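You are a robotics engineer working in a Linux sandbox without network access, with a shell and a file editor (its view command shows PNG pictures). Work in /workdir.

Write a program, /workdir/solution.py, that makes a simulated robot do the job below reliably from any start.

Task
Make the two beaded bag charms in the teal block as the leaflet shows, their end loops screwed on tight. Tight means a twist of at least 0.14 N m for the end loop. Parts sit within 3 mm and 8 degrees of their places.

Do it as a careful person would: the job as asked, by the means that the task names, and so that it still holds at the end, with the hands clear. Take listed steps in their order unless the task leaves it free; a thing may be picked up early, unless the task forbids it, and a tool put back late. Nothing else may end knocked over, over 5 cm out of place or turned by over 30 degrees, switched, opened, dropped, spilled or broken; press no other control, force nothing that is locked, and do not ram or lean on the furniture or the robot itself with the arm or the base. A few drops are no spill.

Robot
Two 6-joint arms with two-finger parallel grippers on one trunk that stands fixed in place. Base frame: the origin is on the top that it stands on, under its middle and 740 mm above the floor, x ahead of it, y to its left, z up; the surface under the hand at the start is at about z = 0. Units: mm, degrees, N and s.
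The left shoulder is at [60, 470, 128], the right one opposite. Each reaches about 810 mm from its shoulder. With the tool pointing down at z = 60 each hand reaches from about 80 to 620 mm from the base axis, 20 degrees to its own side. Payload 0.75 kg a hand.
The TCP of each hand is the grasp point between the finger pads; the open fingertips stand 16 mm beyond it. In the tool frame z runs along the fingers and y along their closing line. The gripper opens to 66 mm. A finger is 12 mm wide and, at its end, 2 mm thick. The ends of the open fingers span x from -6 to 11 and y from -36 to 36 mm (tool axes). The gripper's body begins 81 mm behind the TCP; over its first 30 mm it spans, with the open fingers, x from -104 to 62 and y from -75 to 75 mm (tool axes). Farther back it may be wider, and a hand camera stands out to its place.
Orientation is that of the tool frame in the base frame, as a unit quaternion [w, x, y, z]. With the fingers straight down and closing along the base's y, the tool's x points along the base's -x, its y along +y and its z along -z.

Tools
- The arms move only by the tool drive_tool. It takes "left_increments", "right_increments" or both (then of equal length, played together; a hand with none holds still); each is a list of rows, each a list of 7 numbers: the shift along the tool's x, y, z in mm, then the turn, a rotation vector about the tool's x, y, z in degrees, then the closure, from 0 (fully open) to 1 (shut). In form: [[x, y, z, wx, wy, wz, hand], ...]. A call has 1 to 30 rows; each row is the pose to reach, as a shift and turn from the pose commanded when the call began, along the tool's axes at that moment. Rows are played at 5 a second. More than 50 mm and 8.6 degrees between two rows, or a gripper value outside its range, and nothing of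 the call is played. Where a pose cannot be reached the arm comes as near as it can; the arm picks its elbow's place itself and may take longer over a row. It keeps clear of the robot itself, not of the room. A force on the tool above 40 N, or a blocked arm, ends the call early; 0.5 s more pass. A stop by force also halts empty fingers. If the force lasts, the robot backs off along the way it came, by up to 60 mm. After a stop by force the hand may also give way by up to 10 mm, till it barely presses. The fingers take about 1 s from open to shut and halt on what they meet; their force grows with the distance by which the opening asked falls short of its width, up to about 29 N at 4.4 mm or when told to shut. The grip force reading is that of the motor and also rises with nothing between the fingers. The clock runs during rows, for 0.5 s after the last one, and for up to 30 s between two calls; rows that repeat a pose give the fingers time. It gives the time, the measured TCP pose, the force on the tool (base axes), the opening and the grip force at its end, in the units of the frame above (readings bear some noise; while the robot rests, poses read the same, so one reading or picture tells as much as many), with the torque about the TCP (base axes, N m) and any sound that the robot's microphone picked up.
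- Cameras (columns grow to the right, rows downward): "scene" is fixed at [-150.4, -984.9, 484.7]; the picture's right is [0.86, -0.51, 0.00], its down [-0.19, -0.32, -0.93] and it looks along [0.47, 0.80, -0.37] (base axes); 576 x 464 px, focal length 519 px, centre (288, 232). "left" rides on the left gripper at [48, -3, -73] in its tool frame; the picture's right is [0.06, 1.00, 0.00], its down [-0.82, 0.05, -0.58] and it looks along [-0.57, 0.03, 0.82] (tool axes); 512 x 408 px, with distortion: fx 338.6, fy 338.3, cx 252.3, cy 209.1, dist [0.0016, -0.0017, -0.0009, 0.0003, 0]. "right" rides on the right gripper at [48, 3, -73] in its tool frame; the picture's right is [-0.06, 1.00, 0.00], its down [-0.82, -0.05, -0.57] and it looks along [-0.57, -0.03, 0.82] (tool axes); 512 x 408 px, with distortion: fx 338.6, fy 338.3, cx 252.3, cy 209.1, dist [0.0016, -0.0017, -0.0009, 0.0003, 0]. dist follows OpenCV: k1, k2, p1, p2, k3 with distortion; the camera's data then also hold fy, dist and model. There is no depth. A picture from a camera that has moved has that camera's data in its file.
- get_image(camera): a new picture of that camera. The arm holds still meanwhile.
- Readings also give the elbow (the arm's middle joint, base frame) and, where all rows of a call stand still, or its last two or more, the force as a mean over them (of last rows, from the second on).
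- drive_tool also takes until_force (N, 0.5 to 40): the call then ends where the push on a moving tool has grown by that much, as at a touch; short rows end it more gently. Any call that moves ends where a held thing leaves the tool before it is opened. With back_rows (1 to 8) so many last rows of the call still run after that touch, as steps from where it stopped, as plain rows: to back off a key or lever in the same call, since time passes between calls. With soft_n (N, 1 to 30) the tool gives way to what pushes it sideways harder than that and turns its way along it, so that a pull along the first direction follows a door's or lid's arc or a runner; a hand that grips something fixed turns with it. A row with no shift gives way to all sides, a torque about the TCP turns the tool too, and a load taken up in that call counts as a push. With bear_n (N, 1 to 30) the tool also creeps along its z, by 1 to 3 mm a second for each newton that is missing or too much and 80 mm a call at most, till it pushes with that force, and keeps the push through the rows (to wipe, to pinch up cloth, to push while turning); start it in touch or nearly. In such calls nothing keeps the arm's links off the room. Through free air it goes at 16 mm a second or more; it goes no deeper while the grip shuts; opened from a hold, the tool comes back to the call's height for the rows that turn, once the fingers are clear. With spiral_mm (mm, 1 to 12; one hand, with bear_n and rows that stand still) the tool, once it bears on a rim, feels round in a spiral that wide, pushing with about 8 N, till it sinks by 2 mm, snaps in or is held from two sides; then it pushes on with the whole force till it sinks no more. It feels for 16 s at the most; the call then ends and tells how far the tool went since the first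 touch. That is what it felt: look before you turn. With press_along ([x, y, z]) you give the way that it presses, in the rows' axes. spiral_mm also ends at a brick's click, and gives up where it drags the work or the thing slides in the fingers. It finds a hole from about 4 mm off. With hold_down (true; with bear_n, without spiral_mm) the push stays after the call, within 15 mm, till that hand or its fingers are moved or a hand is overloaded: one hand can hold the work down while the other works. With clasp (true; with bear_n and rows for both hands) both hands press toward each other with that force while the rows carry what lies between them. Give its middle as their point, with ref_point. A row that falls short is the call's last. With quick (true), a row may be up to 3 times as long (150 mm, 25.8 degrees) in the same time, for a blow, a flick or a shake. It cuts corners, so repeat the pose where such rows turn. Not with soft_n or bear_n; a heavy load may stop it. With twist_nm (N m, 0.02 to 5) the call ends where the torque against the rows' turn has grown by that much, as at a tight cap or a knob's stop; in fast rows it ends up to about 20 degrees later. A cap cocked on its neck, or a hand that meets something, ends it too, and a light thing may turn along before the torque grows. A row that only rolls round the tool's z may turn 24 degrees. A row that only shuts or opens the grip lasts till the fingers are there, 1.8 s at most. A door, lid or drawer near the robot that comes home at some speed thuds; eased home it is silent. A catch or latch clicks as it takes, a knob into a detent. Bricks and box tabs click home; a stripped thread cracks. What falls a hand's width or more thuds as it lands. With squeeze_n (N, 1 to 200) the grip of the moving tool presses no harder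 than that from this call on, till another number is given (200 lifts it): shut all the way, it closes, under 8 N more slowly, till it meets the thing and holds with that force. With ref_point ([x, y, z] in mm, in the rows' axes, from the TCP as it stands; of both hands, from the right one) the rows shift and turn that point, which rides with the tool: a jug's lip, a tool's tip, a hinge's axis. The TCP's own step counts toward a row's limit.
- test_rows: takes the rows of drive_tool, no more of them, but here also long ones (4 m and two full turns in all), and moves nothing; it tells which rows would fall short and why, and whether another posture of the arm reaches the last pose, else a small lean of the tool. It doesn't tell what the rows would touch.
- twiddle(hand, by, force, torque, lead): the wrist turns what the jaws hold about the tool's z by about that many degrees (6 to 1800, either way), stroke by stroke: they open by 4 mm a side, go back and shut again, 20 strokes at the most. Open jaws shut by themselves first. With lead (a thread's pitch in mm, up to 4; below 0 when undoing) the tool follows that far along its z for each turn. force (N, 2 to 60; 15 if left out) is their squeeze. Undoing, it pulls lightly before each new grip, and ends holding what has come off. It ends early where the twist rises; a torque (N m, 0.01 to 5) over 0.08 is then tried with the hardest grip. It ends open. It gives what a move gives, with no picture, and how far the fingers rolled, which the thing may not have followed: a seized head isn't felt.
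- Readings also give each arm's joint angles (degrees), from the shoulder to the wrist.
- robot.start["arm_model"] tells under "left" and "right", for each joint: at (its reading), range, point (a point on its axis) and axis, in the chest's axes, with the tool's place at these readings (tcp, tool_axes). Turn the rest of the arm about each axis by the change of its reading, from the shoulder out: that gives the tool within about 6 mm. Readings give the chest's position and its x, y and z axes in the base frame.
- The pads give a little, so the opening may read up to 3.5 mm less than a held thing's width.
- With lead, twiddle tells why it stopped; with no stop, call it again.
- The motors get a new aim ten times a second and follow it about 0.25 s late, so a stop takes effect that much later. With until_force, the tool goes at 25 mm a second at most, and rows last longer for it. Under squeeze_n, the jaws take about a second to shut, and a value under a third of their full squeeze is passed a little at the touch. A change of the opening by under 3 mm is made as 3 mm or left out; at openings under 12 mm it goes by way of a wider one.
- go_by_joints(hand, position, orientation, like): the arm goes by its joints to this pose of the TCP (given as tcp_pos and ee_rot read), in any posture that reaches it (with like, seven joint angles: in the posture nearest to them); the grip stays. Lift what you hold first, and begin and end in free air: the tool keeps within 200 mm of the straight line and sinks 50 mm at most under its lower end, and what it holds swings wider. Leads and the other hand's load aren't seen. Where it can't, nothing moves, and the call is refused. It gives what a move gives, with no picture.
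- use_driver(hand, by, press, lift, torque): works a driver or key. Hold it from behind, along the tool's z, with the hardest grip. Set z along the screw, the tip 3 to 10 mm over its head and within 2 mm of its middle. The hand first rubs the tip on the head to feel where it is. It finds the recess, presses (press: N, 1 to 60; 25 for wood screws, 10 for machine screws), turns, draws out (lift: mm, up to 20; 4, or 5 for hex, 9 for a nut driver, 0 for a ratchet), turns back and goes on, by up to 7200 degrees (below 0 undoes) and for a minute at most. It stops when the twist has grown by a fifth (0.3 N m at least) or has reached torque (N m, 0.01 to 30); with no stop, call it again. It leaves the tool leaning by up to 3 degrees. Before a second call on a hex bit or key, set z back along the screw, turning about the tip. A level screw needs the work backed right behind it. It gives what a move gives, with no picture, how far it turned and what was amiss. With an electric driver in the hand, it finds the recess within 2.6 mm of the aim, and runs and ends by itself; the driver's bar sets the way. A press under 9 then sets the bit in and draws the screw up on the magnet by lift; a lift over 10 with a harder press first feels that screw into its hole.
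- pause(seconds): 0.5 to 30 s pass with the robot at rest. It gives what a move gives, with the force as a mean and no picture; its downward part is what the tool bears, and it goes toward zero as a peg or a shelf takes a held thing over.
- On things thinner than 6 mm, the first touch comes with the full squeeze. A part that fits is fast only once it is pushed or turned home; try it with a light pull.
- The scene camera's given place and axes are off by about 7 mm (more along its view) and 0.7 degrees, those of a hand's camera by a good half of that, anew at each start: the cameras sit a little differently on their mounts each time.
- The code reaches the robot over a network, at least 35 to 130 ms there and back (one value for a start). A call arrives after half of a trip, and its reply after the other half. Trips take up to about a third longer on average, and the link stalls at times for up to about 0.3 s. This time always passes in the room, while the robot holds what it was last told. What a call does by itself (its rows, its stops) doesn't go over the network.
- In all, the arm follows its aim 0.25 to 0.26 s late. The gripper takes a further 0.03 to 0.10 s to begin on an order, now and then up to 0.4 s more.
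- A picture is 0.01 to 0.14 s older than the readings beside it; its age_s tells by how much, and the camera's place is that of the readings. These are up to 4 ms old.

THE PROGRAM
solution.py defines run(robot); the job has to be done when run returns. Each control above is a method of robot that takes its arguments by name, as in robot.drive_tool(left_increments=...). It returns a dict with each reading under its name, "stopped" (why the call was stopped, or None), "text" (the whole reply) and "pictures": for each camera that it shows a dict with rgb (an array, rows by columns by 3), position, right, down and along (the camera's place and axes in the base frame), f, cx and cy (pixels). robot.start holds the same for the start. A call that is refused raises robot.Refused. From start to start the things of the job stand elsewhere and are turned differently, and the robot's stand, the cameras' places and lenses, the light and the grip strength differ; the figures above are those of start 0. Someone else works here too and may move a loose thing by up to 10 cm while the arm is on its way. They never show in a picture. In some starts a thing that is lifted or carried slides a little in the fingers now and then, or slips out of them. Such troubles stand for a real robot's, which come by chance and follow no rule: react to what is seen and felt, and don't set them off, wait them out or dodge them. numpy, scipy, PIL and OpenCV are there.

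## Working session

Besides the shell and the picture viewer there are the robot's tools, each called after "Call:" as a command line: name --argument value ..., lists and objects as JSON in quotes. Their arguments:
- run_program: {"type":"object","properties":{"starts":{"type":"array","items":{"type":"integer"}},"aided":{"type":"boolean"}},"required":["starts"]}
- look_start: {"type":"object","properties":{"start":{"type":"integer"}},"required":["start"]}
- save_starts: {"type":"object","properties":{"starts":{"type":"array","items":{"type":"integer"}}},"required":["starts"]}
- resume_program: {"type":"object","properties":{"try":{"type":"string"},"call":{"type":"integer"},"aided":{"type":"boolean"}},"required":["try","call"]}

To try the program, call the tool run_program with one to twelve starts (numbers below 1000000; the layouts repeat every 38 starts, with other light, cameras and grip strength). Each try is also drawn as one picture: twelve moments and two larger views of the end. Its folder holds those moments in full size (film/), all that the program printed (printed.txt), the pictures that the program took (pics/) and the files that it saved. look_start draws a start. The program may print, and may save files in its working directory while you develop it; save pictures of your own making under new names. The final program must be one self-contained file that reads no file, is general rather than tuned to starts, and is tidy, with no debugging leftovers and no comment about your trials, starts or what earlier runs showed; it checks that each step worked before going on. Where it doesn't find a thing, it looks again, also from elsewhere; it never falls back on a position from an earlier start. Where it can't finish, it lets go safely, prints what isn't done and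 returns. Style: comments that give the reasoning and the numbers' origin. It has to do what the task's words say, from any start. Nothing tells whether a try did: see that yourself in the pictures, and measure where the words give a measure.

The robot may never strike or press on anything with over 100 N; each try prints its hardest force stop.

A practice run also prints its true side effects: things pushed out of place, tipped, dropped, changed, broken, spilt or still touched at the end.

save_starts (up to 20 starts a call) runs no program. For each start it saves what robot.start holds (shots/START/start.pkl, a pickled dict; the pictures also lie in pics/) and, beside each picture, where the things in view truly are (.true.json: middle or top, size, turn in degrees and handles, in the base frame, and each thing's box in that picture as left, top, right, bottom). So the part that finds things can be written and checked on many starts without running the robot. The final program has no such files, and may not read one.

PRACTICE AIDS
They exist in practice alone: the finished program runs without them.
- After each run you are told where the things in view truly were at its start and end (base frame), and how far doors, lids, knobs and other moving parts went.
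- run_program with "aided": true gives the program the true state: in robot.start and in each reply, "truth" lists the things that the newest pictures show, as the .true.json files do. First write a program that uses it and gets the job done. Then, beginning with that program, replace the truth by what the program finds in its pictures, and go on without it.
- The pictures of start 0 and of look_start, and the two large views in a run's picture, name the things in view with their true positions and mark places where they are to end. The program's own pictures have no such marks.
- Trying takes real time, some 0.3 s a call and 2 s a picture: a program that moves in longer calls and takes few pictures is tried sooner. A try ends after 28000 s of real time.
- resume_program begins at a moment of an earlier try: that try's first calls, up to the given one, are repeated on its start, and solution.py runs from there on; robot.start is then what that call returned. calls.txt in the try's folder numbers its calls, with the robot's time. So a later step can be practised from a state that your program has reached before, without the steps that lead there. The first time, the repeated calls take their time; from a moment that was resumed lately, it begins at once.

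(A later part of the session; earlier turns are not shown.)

```bash
cd /workdir && cat src/c_arm.py src/d_parts.py
```

```text
# ---------------------------------------------------------------- the arms

OPENING = 66.0
# Fitted to 600 approaches in free air, in degrees: how far each joint sags for a mm of
# lever, its friction, and the friction that each degree of sag adds. 0.6 mm is left over.
GIVE = np.array([0, 0.002, 0.00148, 0.0077, 0.005, 0])
FRICTION = np.array([0.134, 0.171, 0.304, 0.134, 0.185, 0.141])
LOAD_FRICTION = np.array([0, 0.544, 0.235, 0.13, 0.13, 0])
ROLL_STIFFNESS = 0.14       # N m for each degree that the last joint trails, by the torque readings


def from_quaternion(quaternion):
    w, vector = quaternion[0], np.array(quaternion[1:], float)
    return turn(unit(vector) * 2 * np.degrees(np.arctan2(norm(vector), w)))


def to_quaternion(R):
    vector = turn_of(R)
    half = np.radians(norm(vector)) / 2
    return [float(v) for v in (np.cos(half), *(unit(vector) * np.sin(half)))]


class Trouble(Exception):
    """A step went wrong in a way that another try may mend."""


class Link:
    """The robot, with its newest readings."""

    def __init__(self, robot):
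        self.robot, self.readings = robot, robot.start

    def call(self, name, **arguments):
        reply = getattr(self.robot, name)(**arguments)
        if "left_tcp_pos" in reply:
            self.readings = reply
        return reply


class Arm:
    """One arm in true coordinates: its readings plus the calibrated joint offsets."""

    def __init__(self, link, side):
        self.link, self.side = link, side
        self.closure = 0.0
        self.held = None                            # the part in the fingers, in tool axes
        self.aim = self.read_pose()                 # the commanded pose, in the readings' terms
        self.lens = View(link.robot.start["pictures"][side])
        p, R = self.aim
        self.given_mount = R.T @ (self.lens.place - p), R.T @ self.lens.axes
        self.correct(np.zeros(12))
        self.open_width, self.fingertips = self.read("width"), None
        self.lens.arm, self.lens.width = self, self.open_width
        self.lens.mask_fingers()

    def correct(self, errors):
        self.errors, self.offsets = errors, errors[:6]
        self.mount = self.given_mount[0] + errors[6:9], self.given_mount[1] @ turn(errors[9:])

    def read(self, name):
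        return self.link.readings[f"{self.side}_{name}"]

    def read_pose(self):
        return np.array(self.read("tcp_pos"), float), from_quaternion(self.read("ee_rot"))

    def joints(self):
        """The read joint angles; the read pose gives them more finely than their own readings."""
        q = np.delete(self.read("joint angles"), 2) * MIRROR[self.side]
        p, R = self.read_pose()
        for _ in range(2):
            now, axes = forward(self.side, q)[:2]
            weights = np.repeat([1, 2.0], 3)
            J = jacobian(self.side, q) * weights[:, None]
            q = q + np.linalg.solve(J.T @ J + 0.5 * np.eye(6), J.T @ (np.r_[p - now, turn_of(R @ axes.T)] * weights))
        return q

    def pose(self):
        return forward(self.side, self.joints() + self.offsets)[:2]

    def solve(self, p, R):
        """The joint readings at which the tool truly has this pose."""
        return inverse(self.side, p, R) - self.offsets

    def look(self):
        view = View(self.link.call("get_image", camera=self.side)["pictures"][self.side], self.joints())
        view.arm, view.width = self, self.read("width")
        self.locate(view)
        view.mask_fingers()
        return view

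    def locate(self, view):
        view.tool = p, R = forward(self.side, view.q + self.offsets)[:2]
        view.place, view.axes = p + R @ self.mount[0], R @ self.mount[1]

    def play(self, path, hold=1, **options):
        """Command a list of joint vectors, one a row unless a step is longer than a row may be."""
        poses = [self.aim]
        for before, q in zip([self.aimed(), *path], path):
            p, R = forward(self.side, q)[:2]
            pieces = int(max(norm(p - poses[-1][0]) / 45, norm(turn_of(poses[-1][1].T @ R)) / 7.8)) + 1
            poses += [forward(self.side, step)[:2] for step in np.linspace(before, q, pieces + 1)[1:]]
        poses = poses[1:] + poses[-1:] * hold
        while poses:
            p, R = self.aim
            rows = []
            for place, axes in poses[:30]:
                rotation = turn_of(R.T @ axes)
                if rows and norm(rotation) > 150:       # a rotation vector flips at half a turn
                    break
                rows.append([*map(float, R.T @ (place - p)), *map(float, rotation), self.closure])
            reply = self.link.call("drive_tool", **{f"{self.side}_increments": rows}, **options)
            self.aim, poses = poses[len(rows) - 1], poses[len(rows):]
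            if reply["stopped"]:
                self.anchor()
                raise Trouble(reply["stopped"])

    def aimed(self):
        return inverse(self.side, *self.aim)

    def lag(self, q, way):
        """How far weight and friction leave the joints off their command, after they turned `way` (-1 to 1)."""
        _, R, places, axes = forward(self.side, q)
        hand = 50 * R[:, 2]
        forearm = hand + places[4] - places[2]
        whole = forearm + 1.43 * (places[2] - places[1])
        sag = GIVE * np.sum(axes * np.cross(Z, [whole, whole, forearm, hand, hand, hand]), 1)
        return sag - way * (FRICTION + LOAD_FRICTION * np.abs(sag))

    def follow(self, path, **options):
        """Take the joints along a path, each commanded past its goal by its lag."""
        commands, before, run = [], self.joints(), np.zeros(6)
        for q in path:
            change = q - before
            run = np.where(run * change < 0, 0, run) + change       # the turn since the last reversal
            commands.append(q - self.lag(q, np.clip(12 * run, -1, 1)))
            before = q
        self.play(commands, **options)

    def glide(self, goal, **options):
        """Go to the joint vector `goal`, all joints in proportion."""
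        start = self.joints()
        probes = [forward(self.side, q)[:2] for q in np.linspace(start, goal, 13)]
        rows = 12 * max(max(norm(b[0] - a[0]) / 32, norm(turn_of(a[1].T @ b[1])) / 7.2)
                        for a, b in zip(probes, probes[1:]))
        self.follow(np.linspace(start, goal, int(rows) + 2)[1:], **options)

    def line(self, p, R, step=25.0, **options):
        """Go straight to a true pose, by `step` mm a row."""
        start, axes = self.pose()
        rotation = turn_of(R @ axes.T)
        rows = int(max(norm(p - start) / step, norm(rotation) / 6)) + 1
        self.follow([self.solve(start + t * (p - start), turn(t * rotation) @ axes)
                     for t in np.arange(1, rows + 1) / rows], **options)

    def rest_at(self, p, R):
        """Command a pose with no allowance for friction, as the joints creep on while the hand works."""
        q = self.solve(p, R)
        self.play([q - self.lag(q, 0)], hold=0)

    def roll(self, angle, **options):
        """Turn the hand clockwise about the middle of its pads, by the wrist alone: the arm keeps its push."""
        start = self.aimed()
        R, wrist = forward(self.side, start)[1], jacobian(self.side, start)[:2, 3:5]
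        self.play([start + np.r_[0, 0, 0, np.linalg.solve(wrist, (R @ (X - heading(step)))[:2] * PAD_X), step]
                   for step in np.linspace(0, angle, int(abs(angle) / 7.5) + 2)[1:]], **options)

    def twist(self):
        """The torque on the last joint in N m: the mean of its noisy reading and of what the joint's lag implies."""
        read = self.read("torque") @ -self.read_pose()[1][:, 2]
        return (read + ROLL_STIFFNESS * (self.aimed()[5] - self.joints()[5])) / 2

    def set_opening(self, width, **options):
        self.closure = float(np.clip(1 - width / OPENING, 0, 1))
        self.play([self.aimed()], **options)

    def anchor(self):
        """Make the commanded pose known again: rows are relative, a move by joints is absolute."""
        q = self.joints()
        self.aim = p, R = forward(self.side, q - self.lag(q, 0))[:2]
        try:
            self.link.call("go_by_joints", hand=self.side, position=p.tolist(), orientation=to_quaternion(R),
                           like=self.read("joint angles"))
        except self.link.robot.Refused:
            self.aim = self.read_pose()

    def settle(self, p, within=0.4, tries=4):
        """Take out the sideways error with the two wrist joints, which stick the least."""
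        extra = np.zeros(6)
        for _ in range(tries):
            q = self.joints()
            error = (p - self.pose()[0])[:2]
            if norm(error) < within:
                break
            step = np.zeros(6)
            step[3:5] = np.linalg.solve(jacobian(self.side, q + self.offsets)[:2, 3:5], error)
            self.follow([q + step + extra * (extra * step > 0)], hold=0)
            extra[3:5] += 0.5 * (q + step - self.joints())[3:5]      # a joint that stuck gets more next time
        return norm((p - self.pose()[0])[:2])


# ------------------------------------------------------------- calibration

# Spreads of an arm's joint offsets, its camera's shift and its camera's turn, from the task's figures.
ARM_SPREAD = np.array([1.5, 1.5, 1.5, 3, 3, 3, 3.5, 3.5, 3.5, 0.4, 0.4, 0.4])
# A picture is trusted no more than the readings tell the camera's pose: 0.4 mm and 0.12 degrees.
POSE_NOISE = np.repeat([0.4, 0.12], 3)


def sight_block(view, block, reaches, empty=("left", "right")):
    """Note in the view where its camera stood relative to the block, and how surely."""
    information = fit_block(view, block, empty, reaches, (15, 5))
    if information is not None:
        back = turn(-Z * block[2])
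        weight = np.linalg.inv(np.linalg.inv(information + 1e-4 * np.eye(6)) + np.diag(POSE_NOISE ** 2))
        view.sighting = back @ (view.place - at_height(block, 0)), back @ view.axes, np.linalg.cholesky(weight).T
    view.arm.locate(view)


def calibrate(arms, views, block, marks=()):
    """Joint offsets and camera mounts of both arms, and the block's place, all at once.

    The block's sightings give each camera's true poses, the fingertips tie the
    camera to its fingers, and each mark (a height, and a list of views and
    pixels) is a part on the table that all of those rays have to meet.
    """
    def residuals(x):
        own = x[3:].reshape(len(arms), -1)
        found = [(own / ARM_SPREAD).ravel()]
        for arm, errors in zip(arms, own):
            arm.correct(errors)
            corners = [[tip, side * arm.open_width / 2, TIP_Z] for side in (-1, 1) for tip in (TIP_FAR, TIP_NEAR)]
            found.append((arm.lens.project(corners, arm.mount)[range(4), [0, 1, 0, 1]] - arm.fingertips) / 0.4)
        for view in views:
            view.arm.locate(view)
            if view.sighting:
                place, axes = block_points(x[:3], view.sighting[0]), turn(Z * x[2]) @ view.sighting[1]
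                found.append(view.sighting[2] @ np.r_[axes.T @ (view.place - place), turn_of(axes.T @ view.axes)])
        for height, rays in marks:
            points = np.array([view.on_level(pixel, height) for view, pixel in rays])
            meeting = np.average(points, axis=0, weights=[view.scale(points[0]) ** 2 for view, _ in rays])
            found += [(view.project(meeting) - pixel) / 0.9 for view, pixel in rays]
        return np.concatenate(found)

    fit = least_squares(residuals, np.r_[block, np.ravel([arm.errors for arm in arms])],
                        loss="soft_l1", f_scale=2, xtol=1e-4, max_nfev=25)
    residuals(fit.x)
    for view in views + [arm.lens for arm in arms]:
        view.mask_fingers()
    calibrate.fit = fit
    return fit.x[:3]


# --------------------------------------------------------------- the parts

def revolve(profile, count=48):
    """Points on a solid of revolution, from (radius, height) pairs."""
    angles = np.linspace(0, 2 * np.pi, count, endpoint=False)
    return np.array([[r * np.cos(a), r * np.sin(a), z] for r, z in profile for a in angles])


def balls(centres, radius):
    """Obstacles are rows of balls: x, y, z and radius."""
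    centres = np.reshape(centres, (-1, 3))
    return np.column_stack([centres, np.broadcast_to(radius, len(centres))])


def ring_of(count):
    angles = np.linspace(0, 2 * np.pi, count, endpoint=False)
    return np.column_stack([np.cos(angles), np.sin(angles), 0 * angles])


def rim(solid, eye, count):
    """Outline of a convex solid seen from `eye`: points on it and outward directions."""
    sight = unit(solid.mean(0) - eye)
    across = unit(np.cross(sight, np.eye(3)[np.argmin(np.abs(sight))]))
    plane = np.array([across, np.cross(sight, across)])
    depth = (solid - eye) @ sight
    flat = (solid - eye) @ plane.T / depth[:, None]
    hull = cv2.convexHull((1000 * flat).astype(np.float32), returnPoints=False).ravel()
    hull = np.append(hull, hull[0])
    run = np.r_[0, np.cumsum(np.linalg.norm(np.diff(flat[hull], axis=0), axis=1))]

    def along(values, shift):
        at = (np.arange(count) + shift) / count * run[-1] % run[-1]
        return np.column_stack([np.interp(at, run, column) for column in values[hull].T])

    outward = unit(along(flat, 0.4) - along(flat, -0.4))[:, ::-1] * [1, -1]
    return along(solid, 0), outward @ plane


def behind(points, eye, centres, radius):
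    """Which points are hidden from `eye` by balls about the centres."""
    rays = unit(points - eye)
    along = rays @ (centres - eye).T
    aside = np.sum((centres - eye) ** 2, 1) - along ** 2
    return np.any((aside < radius ** 2) & (along < np.linalg.norm(points - eye, axis=1)[:, None] - 1), axis=1)


def near_arc(eye, count):
    """Level directions within 70 degrees of the way to the eye."""
    return np.array([heading(bearing(eye) + angle) for angle in np.linspace(-70, 70, count)])


class Bead:
    """A bead; its own z runs along the hole, from its middle."""
    HOLE = 3.4                  # the radius at its countersunk mouth
    period, grip_yaws, grip = 1, range(0, 360, 15), np.array([PAD_X, 0, 11.5])
    balls = balls([0, 0, 0], 11)

    def __init__(self, profile):
        self.width, self.height, self.face = 2 * profile[0][0], 2 * profile[-1][1], profile[-1][0]
        self.solid = revolve(profile + [(r, -z) for r, z in profile])

    def edges(self, eye):
        points, outward = rim(self.solid, eye, 48)
        if abs(eye[2]) < 0.35 * norm(eye):
            return points, outward
        hole, arc, face = ring_of(12), near_arc(eye, 7), Z * np.sign(eye[2]) * self.height / 2
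        return np.vstack([points, face + hole * self.HOLE, face + arc * self.face]), np.vstack([outward, -hole, arc])


class Bar:
    """A charm bar; its own z runs up the rod, from the middle of the foot, a cube with chamfers."""
    width, height = 20.0, 20.0
    ROD, TIP = 2.0, 89.0
    # The fingers take the top 7 mm of the foot, so that they stay above the block when it is seated.
    period, grip_yaws, grip = 90, range(0, 360, 90), np.array([PAD_X, 0, TIP_Z + 3])
    balls = np.vstack([balls([0, 0, 0], 14), balls(np.linspace(Z * 16, Z * 87, 10), 3)])
    solid = np.array(list(itertools.product((-10, 10), repeat=3)), float)
    end = revolve([(ROD, TIP - 6), (ROD, TIP - 0.8), (ROD - 0.7, TIP)], 24)

    def rod_edges(self, eye, heights):
        side = unit(np.cross(Z, eye))
        outward = np.repeat([side, -side], len(heights), axis=0)
        end, end_outward = rim(self.end, eye, 20)
        top = end[:, 2] > self.TIP - 2
        return (np.vstack([outward * self.ROD + np.tile(heights, 2)[:, None] * Z, end[top]]),
                np.vstack([outward, end_outward[top]]))

    def edges(self, eye):
        lines = []                                      # each from a point to a point, and its outward side
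        for face in (X, Y, -X, -Y):
            across = np.cross(Z, face)
            if eye[2] > 10:
                lines.append((9.3 * (face - across) + 10 * Z, 9.3 * (face + across) + 10 * Z, face + Z))
            if eye @ face > 20:
                corners = [10.1 * (face + side * across) + 8.9 * up * Z for side, up in ((-1, -1), (1, -1), (1, 1), (-1, 1))]
                lines += zip(corners, np.roll(corners, -1, axis=0), face + np.array([-Z, across, Z, -across]))
        points, outward = self.rod_edges(eye, np.arange(14, self.TIP - 2, 6.0))
        for a, b, side in lines:
            normal = unit(np.cross(b - a, a - eye))
            points = np.vstack([points, np.linspace(a, b, 8)[1:-1]])
            outward = np.vstack([outward, np.tile(normal * np.sign(normal @ side), (6, 1))])
        return points, outward


class Rod(Bar):
    """The end of a standing bar, above any beads: a dull thread 10 mm long, whose flat top may glare."""

    def edges(self, eye):
        points, outward = self.rod_edges(eye, np.arange(self.TIP - 16, self.TIP - 2, 1.5))
        top, arc = ring_of(10), near_arc(eye, 4)
        return (np.vstack([points, top * (self.ROD - 0.8) + Z * self.TIP, arc * self.ROD + Z * (self.TIP - 10)]),
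                np.vstack([outward, top, arc]))


class Loop:
    """An end loop; its own z runs from the middle of the barrel to the ring, which lies in x-z."""
    width, height = 16.0, 12.0
    # The barrel sits firmest in the fingers 22.5 degrees off the ring's plane.
    period, grip_yaws, grip = 180, (22.5, -22.5, 157.5, -157.5), np.array([PAD_X, 0, 11.5])
    balls = balls([[0, 0, 0], [0, 0, 16.5]], 10)
    RING_Z, RING, WIRE = 16.5, 7.5, 1.7
    solid = revolve([(7.6, -6), (8, -5.5), (8, 6), (4, 9)])
    circle = ring_of(32)[:, [0, 2, 1]]

    def edges(self, eye):
        points, outward = rim(self.solid, eye, 36)
        # The crease between the barrel and its cone shows on the side toward the eye.
        crease = ring_of(24)
        crease = crease[(crease @ eye > 12) & ((crease * 8 + Z * 6 - eye) @ Z < 0)]
        points = np.vstack([points, crease * 8 + Z * 6])
        outward = np.vstack([outward, unit(np.cross(np.cross(Z, crease), crease * 8 + Z * 6 - eye))])
        wire = Z * self.RING_Z + self.circle * self.RING
        normal = unit(np.cross(np.cross(Y, self.circle), wire - eye))
        free = wire[:, 2] > 11
        points = np.vstack([points, (wire + normal * self.WIRE)[free], (wire - normal * self.WIRE)[free]])
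        outward = np.vstack([outward, normal[free], -normal[free]])
        shown = ~(behind(points, eye, wire, self.WIRE - 0.15) | behind(points, eye, np.array([[0, 0, 0.0]]), 7.0))
        return points[shown], outward[shown]


# Half profiles (radius, height above the middle), measured in close pictures.
ROUND = Bead([(10.8, 0), (10.45, 3), (9.2, 5.5), (7.75, 7.5), (6.65, 9)])
FLAT = Bead([(10.15, 0), (9.9, 2), (9.4, 3.5), (8.5, 4.5)])
LONG = Bead([(8.5, 0), (8.35, 4), (7.8, 7.5), (6.95, 10)])
FACETED = Bead([(10.6, 0), (10.6, 2.7), (6.7, 7.5)])
BAR, LOOP = Bar(), Loop()
SHAPES = {"red": ROUND, "blue": ROUND, "gold": FLAT, "black": FLAT, "white": LONG, "yellow": LONG,
          "pink": FACETED, "green": FACETED, "bar": BAR, "loop": LOOP, "rod": Rod()}


# Their colours as the hand cameras show them: medians over many views and lights.
COLOURS = {"red": (190, 35, 35), "blue": (44, 76, 172), "gold": (195, 152, 70), "black": (50, 46, 42),
           "white": (185, 170, 152), "yellow": (185, 145, 25), "pink": (225, 110, 152), "green": (45, 140, 80),
           "bar": (150, 142, 132), "loop": (155, 148, 138)}
PALE = ("white", "bar", "loop")


def lying(yaw, tilt=90):
    """Axes of a part whose own z is tipped toward `yaw`, with its own x level."""
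    return turn(Z * (yaw + 90)) @ turn(X * tilt)


class Part:
    """A thing of some kind, with the place and axes of its shape."""

    def __init__(self, kind, place, axes):
        self.kind, self.shape = kind, SHAPES[kind]
        self.place, self.axes = np.array(place, float), axes

    @classmethod
    def resting(cls, kind, spot, axes, floor=0.0):
        return cls(kind, at_height(spot, floor - np.min(SHAPES[kind].solid @ axes[2])), axes)

    def settled(self):
        """The part as it rests on the table when it is let go just above it: upright or on its side."""
        axis = self.axes[:, 2]
        level = Z * np.sign(axis[2]) if self.tilt() < 35 else unit(at_height(axis, 0))
        return Part.resting(self.kind, self.place, swing(axis, level) @ self.axes)

    def carried(self, p, R):
        """A part that is given in the axes of a tool with this pose, in the base frame."""
        return Part(self.kind, p + R @ self.place, R @ self.axes)

    def relative(self, p, R):
        return Part(self.kind, R.T @ (self.place - p), R.T @ self.axes)

    def tilt(self):
        """Degrees from upright; a bead is the same either way up."""
        up = abs(self.axes[2, 2]) if isinstance(self.shape, Bead) else self.axes[2, 2]
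        return float(np.degrees(np.arccos(np.clip(up, -1, 1))))

    def balls(self):
        return balls(self.place + self.shape.balls[:, :3] @ self.axes.T, self.shape.balls[:, 3])

    def edges(self, view):
        points, outward = self.shape.edges((view.place - self.place) @ self.axes)
        return points @ self.axes.T, outward @ self.axes.T

    def off_colour(self, view):
        """How far the part's colour in the view is from its kind's.

        Glare may whiten all but a quarter of a part; a pale one has to be pale nearly all over.
        """
        outline = rim(self.shape.solid, (view.place - self.place) @ self.axes, 16)[0] @ self.axes.T
        pixels = view.project(self.place + outline * np.array([0.55, 0.7, 0.82])[:, None, None])
        ratios = np.log((sample(view.rgb, pixels)[view.shows(pixels)] + 15) / (np.array(COLOURS[self.kind]) + 15))
        if not len(ratios):
            return 0.0
        brightness = ratios.mean(1, keepdims=True)
        return np.percentile(np.linalg.norm(ratios - 0.8 * brightness, axis=1), 65 if self.kind in PALE else 25)

    def fit(self, view, reaches, spread, frame=np.eye(3)):
        """Move the part until its edges lie on the picture's.

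        `spread` tells how far it may shift (mm) and turn (degrees) along the axes
        of `frame`. Gives the share of the edges that found their match.
        """
        place, axes, x = self.place, self.axes, np.zeros(6)
        for reach in reaches:
            self.place, self.axes = place + frame @ x[:3], turn(frame @ x[3:]) @ axes
            points, outward = self.edges(view)
            pixels = view.project(self.place + points)
            normals = unit(view.project(self.place + points + 0.2 * outward) - pixels)
            seen = view.shows(pixels, 1)
            offsets = np.arange(-reach - 1.5, reach + 1.6, 0.5)
            colours = view.profiles(pixels, normals, offsets)
            step = np.linalg.norm(colours[:, 4:] - colours[:, :-4], axis=2) / (colours[:, 2:-2].mean(2) + 40)
            shift, strength = peak(step * np.exp(-0.25 * (offsets[2:-2] / reach) ** 2), offsets[2:-2])
            good = seen & (strength > 0.06)
            if good.sum() < 8:
                return 0.0
            edges, own = (pixels + shift[:, None] * normals)[good], points[good] @ self.axes

            def residuals(x):
                moved = place + frame @ x[:3] + own @ (turn(frame @ x[3:]) @ axes).T
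                return np.sum((view.project(moved) - edges) * normals[good], 1)

            x, _ = robust_fit(residuals, x, lambda x: x / np.array(spread), max(0.5, reach / 5), rounds=3)
        self.place, self.axes = place + frame @ x[:3], turn(frame @ x[3:]) @ axes
        return float(np.sum(np.abs(residuals(x)) < 1.0) / max(seen.sum(), 0.5 * len(seen)))
```

```bash
cd /workdir && cat src/e_room.py src/f_find.py src/g_cell.py dev.py
```

```text
# ------------------------------------------------------------ keeping clear

# Boxes round the hand (low and high corners, tool axes), traced in scene pictures:
# the fingers' rail, the camera, the housing opposite it, and the motor with the wrist.
BODY = np.array([[[-36, -75, -100], [26, 75, -75]], [[38, -16, -96], [63, 16, -69]],
                 [[-108, -23, -137], [-60, 23, -92]], [[-60, -32, -230], [40, 32, -96]]], float)
# The same for a finger, slice by slice, and its carriage; y counts from the pad.
SLICES = np.array([[[-5, 0, 6], [12, 6, 16]], [[-7, 0, -9], [16, 12, 6]], [[-12, 0, -27], [21, 18, -9]],
                   [[-20, 0, -45], [27, 26, -27]], [[-30, 0, -75], [30, 42, -45]]], float)
CORNERS = np.array([corner for box in BODY for corner in itertools.product(*box.T)])
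FOREARM_RADIUS = 35.0


def gaps(obstacles, points):
    """Distance from each point to the nearest obstacle."""
    return np.array([np.min(np.linalg.norm(obstacles[:, :3] - p, axis=1) - obstacles[:, 3]) for p in points])


def robot_balls():
    """The trunk with its pole, which leans back, and each arm's plate and turret."""
    found = [balls([[0, 0, 10], [0, 0, 50]], 58), balls(np.linspace([0, 0, 90], [-110, 0, 450], 12), 36)]
    for shoulder in SHOULDER.values():
        found.append(balls(at_height(shoulder, 5) + ring_of(24) * 88, 18))
        found.append(balls([at_height(shoulder, z) for z in (30, 60, 100)], [76, 76, 66]))
    return np.vstack(found)


def block_balls(block):
    """The block and the screwed-down tab at each of its ends."""
    body = [[x, y, 13] for x in (-24, 0, 24) for y in np.linspace(-64, 64, 13)]
    tabs = [[0, y, -3] for y in (-88, 88)]
    return np.vstack([balls(block_points(block, body), 13), balls(block_points(block, tabs), 14)])


def clearance(side, q, width, obstacles):
    """Least gap in mm between the obstacles or the table and the hand or forearm."""
    p, R, places, _ = forward(side, q)
    finger = SLICES + Y * width / 2
    boxes = np.concatenate([BODY, finger, finger * [1, -1, 1]])
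    local = (obstacles[:, :3] - p) @ R
    near = np.linalg.norm(local + Z * 100, axis=1) < obstacles[:, 3] + 200
    outside = np.abs(local[near, None] - boxes.mean(1)) - np.ptp(boxes, axis=1) / 2
    hand = np.linalg.norm(np.maximum(outside, 0), axis=2) + np.minimum(outside.max(2), 0) - obstacles[near, 3:]
    elbow, forearm = places[2], places[4] - places[2]
    share = np.clip((obstacles[:, :3] - elbow) @ forearm / (forearm @ forearm), 0, 1)
    arm = np.linalg.norm(obstacles[:, :3] - elbow - share[:, None] * forearm, axis=1) - obstacles[:, 3]
    return min(hand.min(initial=99), arm.min() - FOREARM_RADIUS, p[2] + (CORNERS @ R[2]).min())


# ------------------------------------------------------------ finding things

# A plan of all the table that the arms reach: rows run along x, columns along y.
PLAN_STEP, PLAN_ORIGIN, PLAN_HEIGHT = 2.0, np.array([-100.0, -680.0]), 8.0
PLAN = np.stack([*(np.indices((420, 680)) * PLAN_STEP + PLAN_ORIGIN[:, None, None]),
                 np.full((420, 680), PLAN_HEIGHT)], axis=-1).astype(np.float32)
FAINT = 0.022               # change of colour per mm, as a share of the brightness, that half counts as an edge


def blur(image, sigma):
    return cv2.GaussianBlur(image, (0, 0), sigma)


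def edge_field(rgb, step):
    """Strength (0 to 1) of the edge at each pixel, and its direction as a doubled angle."""
    level = np.log(rgb + 25)
    gx, gy = (cv2.Sobel(level, -1, *order, scale=1 / (8 * step)) for order in ((1, 0), (0, 1)))
    xx, yy, xy = (gx * gx).mean(2), (gy * gy).mean(2), (gx * gy).mean(2)
    return np.dstack([xx + yy, xx - yy, 2 * xy]) / (xx + yy + FAINT ** 2)[..., None]


class Plan:
    """For each spot of the table, how much it looks like paper and like a small thing in the views so far."""

    def __init__(self, views=()):
        self.views = []
        self.votes, self.weights = np.zeros((2, 2) + PLAN.shape[:2])
        for view in views:
            self.add(view)

    def add(self, view):
        self.views.append(view)
        pixels, distance = view.project(PLAN), np.linalg.norm(PLAN - view.place, axis=2)
        shown = view.shows(pixels) & (distance < min(2 * view.place[2], 650))
        rgb = sample(view.rgb, pixels)
        r, g, b = np.moveaxis(rgb + 1, -1, 0)
        # Wood is tan. The mats are grey and 0.9 to 1.2 times as bright, paper 1.2 to 1.9 times.
        # Other colours are things or print, and have no vote.
        wood = shown & (np.abs(b / r - 0.56) < 0.12) & (np.abs(g / r - 0.8) < 0.1)
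        brightness = g / (np.median(g[wood]) if wood.any() else 140)
        grey = (np.abs(b / r - 0.92) < 0.16) & (brightness > 0.75)
        paper = grey * np.clip((brightness - 1.12) / 0.25, 0, 1)
        # A small thing has edges in all directions; grain or a mat's rim has them in one.
        field = blur(edge_field(rgb, PLAN_STEP) * shown[..., None], 7 / PLAN_STEP)
        weight = ndimage.binary_erosion(shown, iterations=4) * (300 / distance) ** 2
        weights = np.array([weight * (wood | grey), weight])
        self.votes += weights * [paper, field[..., 0] - np.hypot(field[..., 1], field[..., 2])]
        self.weights += weights

    def paper(self):
        return blur(self.votes[0], 2) / (blur(self.weights[0], 2) + 1e-3) > 0.45

    def spots(self):
        """Places that look like a small thing, the likeliest first. Parts reach 0.4 to 0.7."""
        likeness = blur(self.votes[1] / (self.weights[1] + 1e-3), 3)
        tops = (likeness > 0.28) & (likeness == ndimage.maximum_filter(likeness, 11))
        return PLAN[tops][np.argsort(-likeness[tops])].astype(float)


BOARD_HEIGHT, BOARD_DEPTH, BOARD_SLOPE = 265.0, 193.0, 0.5      # the leaflet's and the card's stands lean 27 degrees


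def find_boards(paper):
    """Balls that fill the stands whose lower edges bound the paper toward the robot."""
    mask = ndimage.binary_opening(ndimage.binary_closing(paper, np.ones((15, 15))), iterations=5)
    found = [np.zeros((0, 4))]
    edges = []  # DEV
    for contour in cv2.findContours(mask.astype(np.uint8), cv2.RETR_EXTERNAL, cv2.CHAIN_APPROX_NONE)[0]:
        corners = cv2.approxPolyDP(contour, 4, True)[:, 0, ::-1] * PLAN_STEP + PLAN_ORIGIN
        for a, b in zip(corners, np.roll(corners, -1, axis=0)):
            a, b = at_height(a, 0), at_height(b, 0)
            back = unit(np.cross(Z, b - a))
            if norm(b - a) > 70 and back[0] > 0.68 and cv2.contourArea(contour) > 1500:
                edges.append((a, b))  # DEV
                front = np.linspace(a, b, int(norm(b - a) / 18) + 2)
                for z in np.arange(10, BOARD_HEIGHT, 18):
                    found += [balls(front + Z * z + back * depth, 14)
                              for depth in np.arange(BOARD_SLOPE * z + 13, BOARD_DEPTH - z / 6, 36)]
    find_boards.edges = edges  # DEV
    return np.vstack(found)


class Patch:
    """The edges round a spot in one view, enlarged to a fixed scale, for trying shapes on them."""
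    HALF = 140

    def __init__(self, view, spot, scale=1.25):
        self.view, self.middle, self.scale, self.zoom = view, view.project(spot), scale, scale / view.scale(spot)
        pixels = (np.indices((2 * self.HALF,) * 2).T - self.HALF) / self.zoom + self.middle
        rgb = sample(blur(view.rgb, 0.5 / self.zoom) if self.zoom < 0.8 else view.rgb, pixels)
        field = edge_field(rgb, 0.8)
        # An edge point scores up to 0.7 on an edge of its own direction and loses 0.3 without one.
        field[..., 0] = -0.3
        self.field = blur(field * view.shows(pixels)[..., None], 0.7).astype(np.float32).reshape(-1, 3)

    def match(self, part, reach, toll=0.0):
        """The best score of the part's edges within `reach` mm, and the pixel of its place there.

        A shift by the whole reach costs `toll` points.
        """
        points, outward = part.edges(self.view)
        pixels = self.view.project(part.place + points)
        nx, ny = unit(self.view.project(part.place + points + 0.2 * outward) - pixels).T
        at = np.round((pixels - self.middle) * self.zoom).astype(int)
        spacing = np.sort(np.linalg.norm(pixels[:, None] - pixels, axis=2), axis=1)[:, 1:3].mean(1)
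        lengths = spacing * self.zoom / self.scale * (np.abs(at).max(1) < self.HALF - reach * self.scale - 1)
        steps = int(reach * self.scale)
        shifts = np.indices((2 * steps + 1,) * 2).reshape(2, -1).T - steps
        index = ((at + self.HALF) @ [1, 2 * self.HALF] + (shifts @ [1, 2 * self.HALF])[:, None]) % len(self.field)
        pattern = np.column_stack([np.ones_like(nx), nx * nx - ny * ny, 2 * nx * ny]) * lengths[:, None]
        scores = self.field[index].reshape(len(shifts), -1) @ pattern.ravel()
        scores -= toll * np.sum(shifts ** 2, 1) / steps ** 2
        return scores.max(), self.view.project(part.place) + shifts[scores.argmax()] / self.zoom


def upright(shape):
    return [turn(Z * yaw) for yaw in range(0, shape.period, 10)]


def toppled(shape):
    if isinstance(shape, Bead):
        return [lying(yaw, tilt) for tilt, full in ((30, 360), (60, 360), (90, 180)) for yaw in range(0, full, 20)]
    return [lying(yaw) for yaw in range(0, 360, 4 if shape is BAR else 12)]


def laid_out(shape):
    return toppled(shape) if shape is LOOP else upright(shape)


def any_way(shape):
    return upright(shape) + toppled(shape)


def recognise(views, spot, kinds, postures, reach=8, floor=0.0):
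    """The part that best explains a spot in these views, its score, and its pixel in each view.

    The score is roughly 0.6 for each mm of matching edge: 25 to 80 for a part, under 12 for clutter.
    """
    patches, best = [Patch(view, spot) for view in views], (-np.inf, None, None)
    for shape in {SHAPES[kind] for kind in kinds}:
        alike = [kind for kind in kinds if SHAPES[kind] is shape]
        # A lying loop's middle is halfway between its barrel and its ring.
        trials = [Part.resting(alike[0], spot - axes[:, 2] * 9 * (shape is LOOP), axes, floor)
                  for axes in postures(shape)]
        matches = [[patch.match(trial, reach) for patch in patches] for trial in trials]
        scores = [np.mean([m[0] for m in row]) - 2 * (postures is any_way and trial.tilt() > 0)
                  for row, trial in zip(matches, trials)]
        trial, pixels = trials[np.argmax(scores)], [m[1] for m in matches[np.argmax(scores)]]
        places = [view.on_level(pixel, trial.place[2]) for view, pixel in zip(views, pixels)]
        for kind in alike:
            off = np.median([Part(kind, place, trial.axes).off_colour(view) for view, place in zip(views, places)])
            score = max(scores) - 70 * max(off - 0.2, 0)
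            if score > best[0]:
                best = score, Part(kind, np.median(places, axis=0), trial.axes), pixels
    return best


# ------------------------------------------------- getting about and looking

LOOKOUT = 310.0             # a height at which the fingers pass over the stands
TABLE = np.array([[x, y, PLAN_HEIGHT] for x in range(-60, 660, 25) for y in range(-600, 601, 25)])


class GiveUp(Exception):
    """The job cannot go on."""


class Cell:
    """The two arms and what is known of their surroundings."""

    def __init__(self, robot):
        self.link = Link(robot)
        self.arms = [Arm(self.link, side) for side in SHOULDER]
        self.active = None                          # the arm that is not parked
        self.block, self.fixed = None, robot_balls()
        self.loose, self.stacks = [], {name: [] for name in SOCKET_Y}
        self.views = []                             # those that the calibration rests on

    def obstacles(self, but=None):
        parts = self.loose + self.stacks["left"] + self.stacks["right"]
        return np.vstack([self.fixed] + [part.balls() for part in parts if part is not but])

    def travel(self, arm, p, R, hold=1):
        """Go to a pose by the lowest route that keeps well clear, with the other arm parked."""
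        if self.active not in (None, arm):
            self.park(self.active)
        self.active = arm
        obstacles, width = self.obstacles(), max(arm.read("width"), OPENING * (1 - arm.closure))
        start, goal = arm.joints() + arm.offsets, inverse(arm.side, p, R)

        def lifted(q, height):
            place, axes = forward(arm.side, q)[:2]
            if place[2] > height - 10:
                return q
            return np.clip(inverse(arm.side, at_height(place, height), axes), LOWEST, HIGHEST)

        def risk(route):
            # A degree of a joint moves the hand's farthest corner by about these mm.
            steps = [q for a, b in zip(route, route[1:])
                     for q in np.linspace(a, b, int(np.abs(b - a) @ [8, 8, 6, 3, 3, 2] / 20) + 1, endpoint=False)]
            return sum(max(35 - clearance(arm.side, q, width, obstacles), 0) ** 3 for q in steps)

        routes = [[start, lifted(start, height), lifted(goal, height), goal] for height in (0, 110, 170, 240, LOOKOUT)]
        route = routes[np.argmin([risk(route) + 3000 * i for i, route in enumerate(routes)])]
        for before, q in zip(route, route[1:]):
            if q is not before:
                arm.glide(q - arm.offsets, hold=hold if q is goal else 0)

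    def park(self, arm):
        side = np.sign(SHOULDER[arm.side][1])
        self.travel(arm, np.array([250, side * 430, LOOKOUT]), facing(-side * 15), hold=0)
        self.active = None

    def look_from(self, arm, p, R):
        self.travel(arm, p, R, hold=2)
        return arm.look()

    def lookouts(self, arm):
        """High poses of an arm, each with its joint angles and the table spots that it shows."""
        found, side = [], np.sign(SHOULDER[arm.side][1])
        for x, y, yaw in itertools.product((130, 220, 310, 400, 490), (20, 140, 260, 380, 500), range(0, 360, 45)):
            p, R = np.array([x, side * y, LOOKOUT]), facing(yaw, 8)
            q = inverse(arm.side, p, R)
            if (slack(q) > 3 and norm((p - SHOULDER[arm.side])[:2]) > 190
                    and clearance(arm.side, q, OPENING, robot_balls()) > 45):
                camera = p + R @ arm.mount[0], R @ arm.mount[1]
                distance = np.linalg.norm(TABLE - camera[0], axis=1)
                shown = arm.lens.shows(arm.lens.project(TABLE, camera), 22) & (distance < 600)
                found.append((arm, p, R, q, shown * np.minimum(450 / distance, 1)))
        return found

    def scan(self, arms, interest):
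        """Views from the lookouts that show the most of what is still of interest, one by one."""
        options = [option for arm in arms for option in self.lookouts(arm)]
        while options:
            effort = [np.abs(q - arm.joints()).max() + 200 * (arm is not self.active) for arm, _, _, q, _ in options]
            gains = np.array([option[4] for option in options]) @ interest
            arm, p, R, _, shown = options.pop(np.argmax(gains / (600 + np.array(effort))))
            arm.closure = 0.0
            interest *= 1 - 0.7 * shown
            yield self.look_from(arm, p, R)

    def aim_camera(self, arm, target, R, distance, row):
        """The TCP place at which the target shows at this distance, on this row of the picture."""
        ray = unit(np.array([0, (row - arm.lens.centre[1]) / arm.lens.focal[1], 1]))
        return target - R @ (arm.mount[0] + arm.mount[1] @ ray * distance)

    def recalibrate(self, marks=()):
        """Calibrate, find the block afresh in every view that can show it, and calibrate again."""
        self.block = calibrate(self.arms, self.views, self.block, marks)
        for view in self.views:
            view.sighting = None
            if view.scale(at_height(self.block, BLOCK_TOP)) > 0.55:
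                sight_block(view, self.block, (14, 8, 4, 2, 2))
        self.block = calibrate(self.arms, self.views, self.block, marks)
        note("calibration", self.block, sum(bool(v.sighting) for v in self.views), len(marks), np.abs(calibrate.fit.fun).max())  # DEV

    def survey(self):
        """Find the block, calibrate both arms on it, and find the stands."""
        for arm in self.arms:
            p, R = arm.pose()
            arm.line(at_height(p, LOOKOUT), R, hold=0)
            self.park(arm)
            arm.anchor()
        interest = np.exp(-np.linalg.norm((TABLE[:, :2] - [270, -40]) / [350, 480], axis=1) ** 4)
        guesses = []
        for arm in self.arms:
            own = interest * np.clip(0.6 + TABLE[:, 1] * np.sign(SHOULDER[arm.side][1]) / 400, 0.1, 1)
            views = []
            for view in self.scan([arm], own):
                views.append(view)
                guess = rough_block(view)
                if guess is not None:
                    sight_block(view, guess, (20, 12, 8, 4, 2, 2))
                    guesses += [guess] * bool(view.sighting)
                if len(views) >= 5:
                    if any(view.sighting for view in views):
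                        break
                    middle = np.median(guesses, axis=0)[:2] if guesses else [270, -40]
                    own += np.exp(-np.linalg.norm((TABLE[:, :2] - middle) / (90 if guesses else 200), axis=1) ** 2)
                if len(views) == 20:
                    raise GiveUp("the teal block was not found")
            arm.fingertips = see_fingertips(views)
            self.views += views
        self.block = np.median(guesses, axis=0)
        self.recalibrate()
        self.note_fixed(Plan(self.views))
        for arm in self.arms[::-1]:
            self.study_block(arm)
            arm.fingertips = see_fingertips([view for view in self.views if view.arm is arm])
        self.recalibrate()

    def note_fixed(self, plan):
        self.fixed = np.vstack([robot_balls(), block_balls(self.block), find_boards(plan.paper())])

    def study_block(self, arm):
        """Four close views of the block with the wrist turned and bent in different ways."""
        middle, side = at_height(self.block, BLOCK_TOP), np.sign(SHOULDER[arm.side][1])
        outward, taken = bearing(middle - SHOULDER[arm.side]), 0
        for yaw, lean, distance in ((-90, 0, 225), (-40, 25, 240), (0, 0, 215), (60, 0, 230), (-45, 5, 220),
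                                    (30, 25, 240), (-15, 15, 290), (0, 35, 260), (20, 10, 260)):
            R = facing(outward + side * yaw, lean)
            p = self.aim_camera(arm, middle, R, distance, 125)
            q = inverse(arm.side, p, R)
            if taken < 4 and slack(q) > 0 and clearance(arm.side, q, OPENING, self.fixed) > 30:
                # Until the parts are known, the fingers stay above the height of a standing bar.
                self.views.append(self.look_from(arm, at_height(p, max(p[2], 145)), R))
                taken += 1

    def identify(self, plan, wanted, near, radius, fallen, least):
        """Move the wanted kinds that show in `least` views of the plan to the loose parts; gives their marks."""
        found, known = [], self.obstacles()
        for spot in plan.spots():
            beyond = norm((spot - near)[:2]) - radius
            views = [v for v in plan.views if v.scale(spot) > 0.5 and v.shows(v.project(spot), 16 * v.scale(spot))]
            if beyond < 120 and len(views) >= least and gaps(known, [spot])[0] > 6:
                views = sorted(views, key=lambda view: -view.scale(spot))[:8]
                score, part, _ = recognise(views[:5], spot, set(wanted), any_way if fallen else laid_out)
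                found.append((score - 0.2 * max(beyond, 0), part, views))
        marks = []
        for score, part, views in sorted(found, key=lambda entry: -entry[0]):
            if score > 16 and part.kind in wanted and gaps(self.obstacles(), [part.place])[0] > 2:
                note("found", part.kind, part.place, round(part.tilt()), round(score), len(views))  # DEV
                wanted.remove(part.kind)
                self.loose.append(part)
                matches = [(view, *Patch(view, part.place).match(part, 6)) for view in views]
                marks.append((part, [(view, pixel) for view, own, pixel in matches if own > 0.5 * score]))
        return marks

    def search(self, wanted, near, radius, fallen, views=(), most=16):
        """Look round `near`, then ever farther, until all the wanted kinds are among the loose parts."""
        plan, marks = Plan(views), []
        distance = np.linalg.norm((TABLE - near)[:, :2], axis=1)
        interest = (np.exp(-(distance / radius) ** 4) + 0.03 * np.exp(-distance / 300)) * (gaps(self.fixed, TABLE) > 8)
        for view in views:
            interest *= 1 - 0.7 * view.shows(view.project(TABLE), 22) * (np.linalg.norm(TABLE - view.place, axis=1) < 600)
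        scan = self.scan(self.arms, interest)
        for count in range(most + 1):
            if count:
                plan.add(next(scan))
            if not fallen:
                self.note_fixed(plan)
            if count % 2 == 0 and plan.views:
                marks += self.identify(plan, wanted, near, radius + 25 * count * fallen, fallen, 2 if count < 8 else 1)
            if not wanted:
                break
        return plan.views, marks

    def take_stock(self, kinds):
        """Find all the parts, and refine the calibration with them, over the whole table."""
        wanted = list(kinds)
        self.views, marks = self.search(wanted, at_height(self.block, 0), 430, False, self.views)
        self.recalibrate([(part.place[2], rays) for part, rays in marks if len(rays) > 1])
        self.note_fixed(Plan(self.views))
        for part, rays in marks:
            if rays:
                part.place = np.mean([view.on_level(pixel, part.place[2]) for view, pixel in rays], axis=0)

# ---- dev helpers
import pickle, time, traceback, os
np.set_printoptions(precision=1, suppress=True, linewidth=200)
CALLS=[0]; KEPT=[]; NOTES=[]; JOB=[]; RAW={}; STATES={}; TRACE=[]
RESUME=None
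_call=Link.call
def _logged(self,name,**a):
    r=_call(self,name,**a); CALLS[0]+=1
    if name=='get_image': RAW['last']=(r['pictures'][a['camera']],r.get('truth'),CALLS[0])
    else: TRACE.append((CALLS[0],name,{k:v for k,v in r.items() if k not in('pictures','text')},[(x.aim) for x in JOB[0].arms],[_p(x.held) for x in JOB[0].arms]))
    if 'sound' in r.get('text',''): note('SOUND',[l for l in r['text'].split('\n') if 'sound' in l])
    return r
Link.call=_logged
_look=Arm.look
def _look2(self):
    v=_look(self); v.raw=RAW['last']; RAW.setdefault('all',[]).append(v); return v
Arm.look=_look2
def note(*a):
    t=JOB[0].link.readings['t'] if JOB else 0
    NOTES.append(' '.join(map(str,(CALLS[0],'%.0f'%t)+a))); open('notes.txt','a').write(NOTES[-1]+'\n')
def keep(tag,view,part): KEPT.append((tag,view.raw[2],part.kind,part.place.copy(),part.axes.copy()))
def _p(p): return p and (p.kind,p.place.copy(),p.axes.copy())
def state(job):
    return dict(block=job.block,fixed=job.fixed,loose=[_p(p) for p in job.loose],stacks={n:[_p(p) for p in s] for n,s in job.stacks.items()},
      active=job.active and job.active.side,arms=[dict(errors=a.errors,aim=a.aim,closure=a.closure,held=_p(a.held),fingertips=a.fingertips,open_width=a.open_width,given_mount=a.given_mount) for a in job.arms])
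def restore(job,S):
    job.block,job.fixed=S['block'],S['fixed']; job.loose=[Part(*p) for p in S['loose']]; job.stacks={n:[Part(*p) for p in s] for n,s in S['stacks'].items()}
    job.active=S['active'] and job.arms[S['active']=='right']
    for a,d in zip(job.arms,S['arms']):
        a.__dict__.update({k:v for k,v in d.items() if k!='lag'}); a.held=d['held'] and Part(*d['held']); a.correct(a.errors); a.lens.width=a.open_width; a.lens.mask_fingers()
_put=Job.put
def _put2(self,kind,name):
    if len(self.stacks[name])>PATTERN[name].index(kind): return
    STATES[CALLS[0]]=state(self); note('== PUT',kind,name); _put(self,kind,name)
Job.put=_put2
def save(job):
    views=[dict(picture=v.raw[0],truth=v.raw[1],call=v.raw[2],q=v.q,side=v.arm.side,width=v.width) for v in RAW.get('all',[])]
    for v in views: v['picture']=dict(v['picture']); v['picture']['rgb']=cv2.imencode('.jpg',v['picture']['rgb'],[cv2.IMWRITE_JPEG_QUALITY,97,cv2.IMWRITE_JPEG_SAMPLING_FACTOR,cv2.IMWRITE_JPEG_SAMPLING_FACTOR_444])[1]
    pickle.dump(dict(views=views,kept=KEPT,errors=[a.errors for a in job.arms],block=job.block,start=RAW.get('start') or job.link.robot.start,states=STATES,trace=TRACE,end=state(job)),open('log.pkl','wb'))
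class _Rb:
    def __init__(s,robot,start): s._r=robot; s.start=start; s.Refused=robot.Refused
    def __getattr__(s,n): return getattr(s._r,n)
def run(robot):
    if RESUME:
        D=pickle.load(open(f'/workdir/runs/{RESUME[0]}/log.pkl','rb')); RAW['start']=D['start']
        job=Job(_Rb(robot,D['start'])); job.link.readings=robot.start; restore(job,D['states'][RESUME[1]]); CALLS[0]=RESUME[1]
        job.survey=lambda:None; job.take_stock=lambda k:None
    else: job=Job(robot)
    JOB.append(job)
    try: globals().get("experiment",Job.make_charms)(job); print('done',CALLS[0])
    except Exception as e: note(traceback.format_exc()); print('FAILED',repr(e))
    finally:
        print('troubles:',[n for n in NOTES if 'TROUBLE' in n]); save(job)
```

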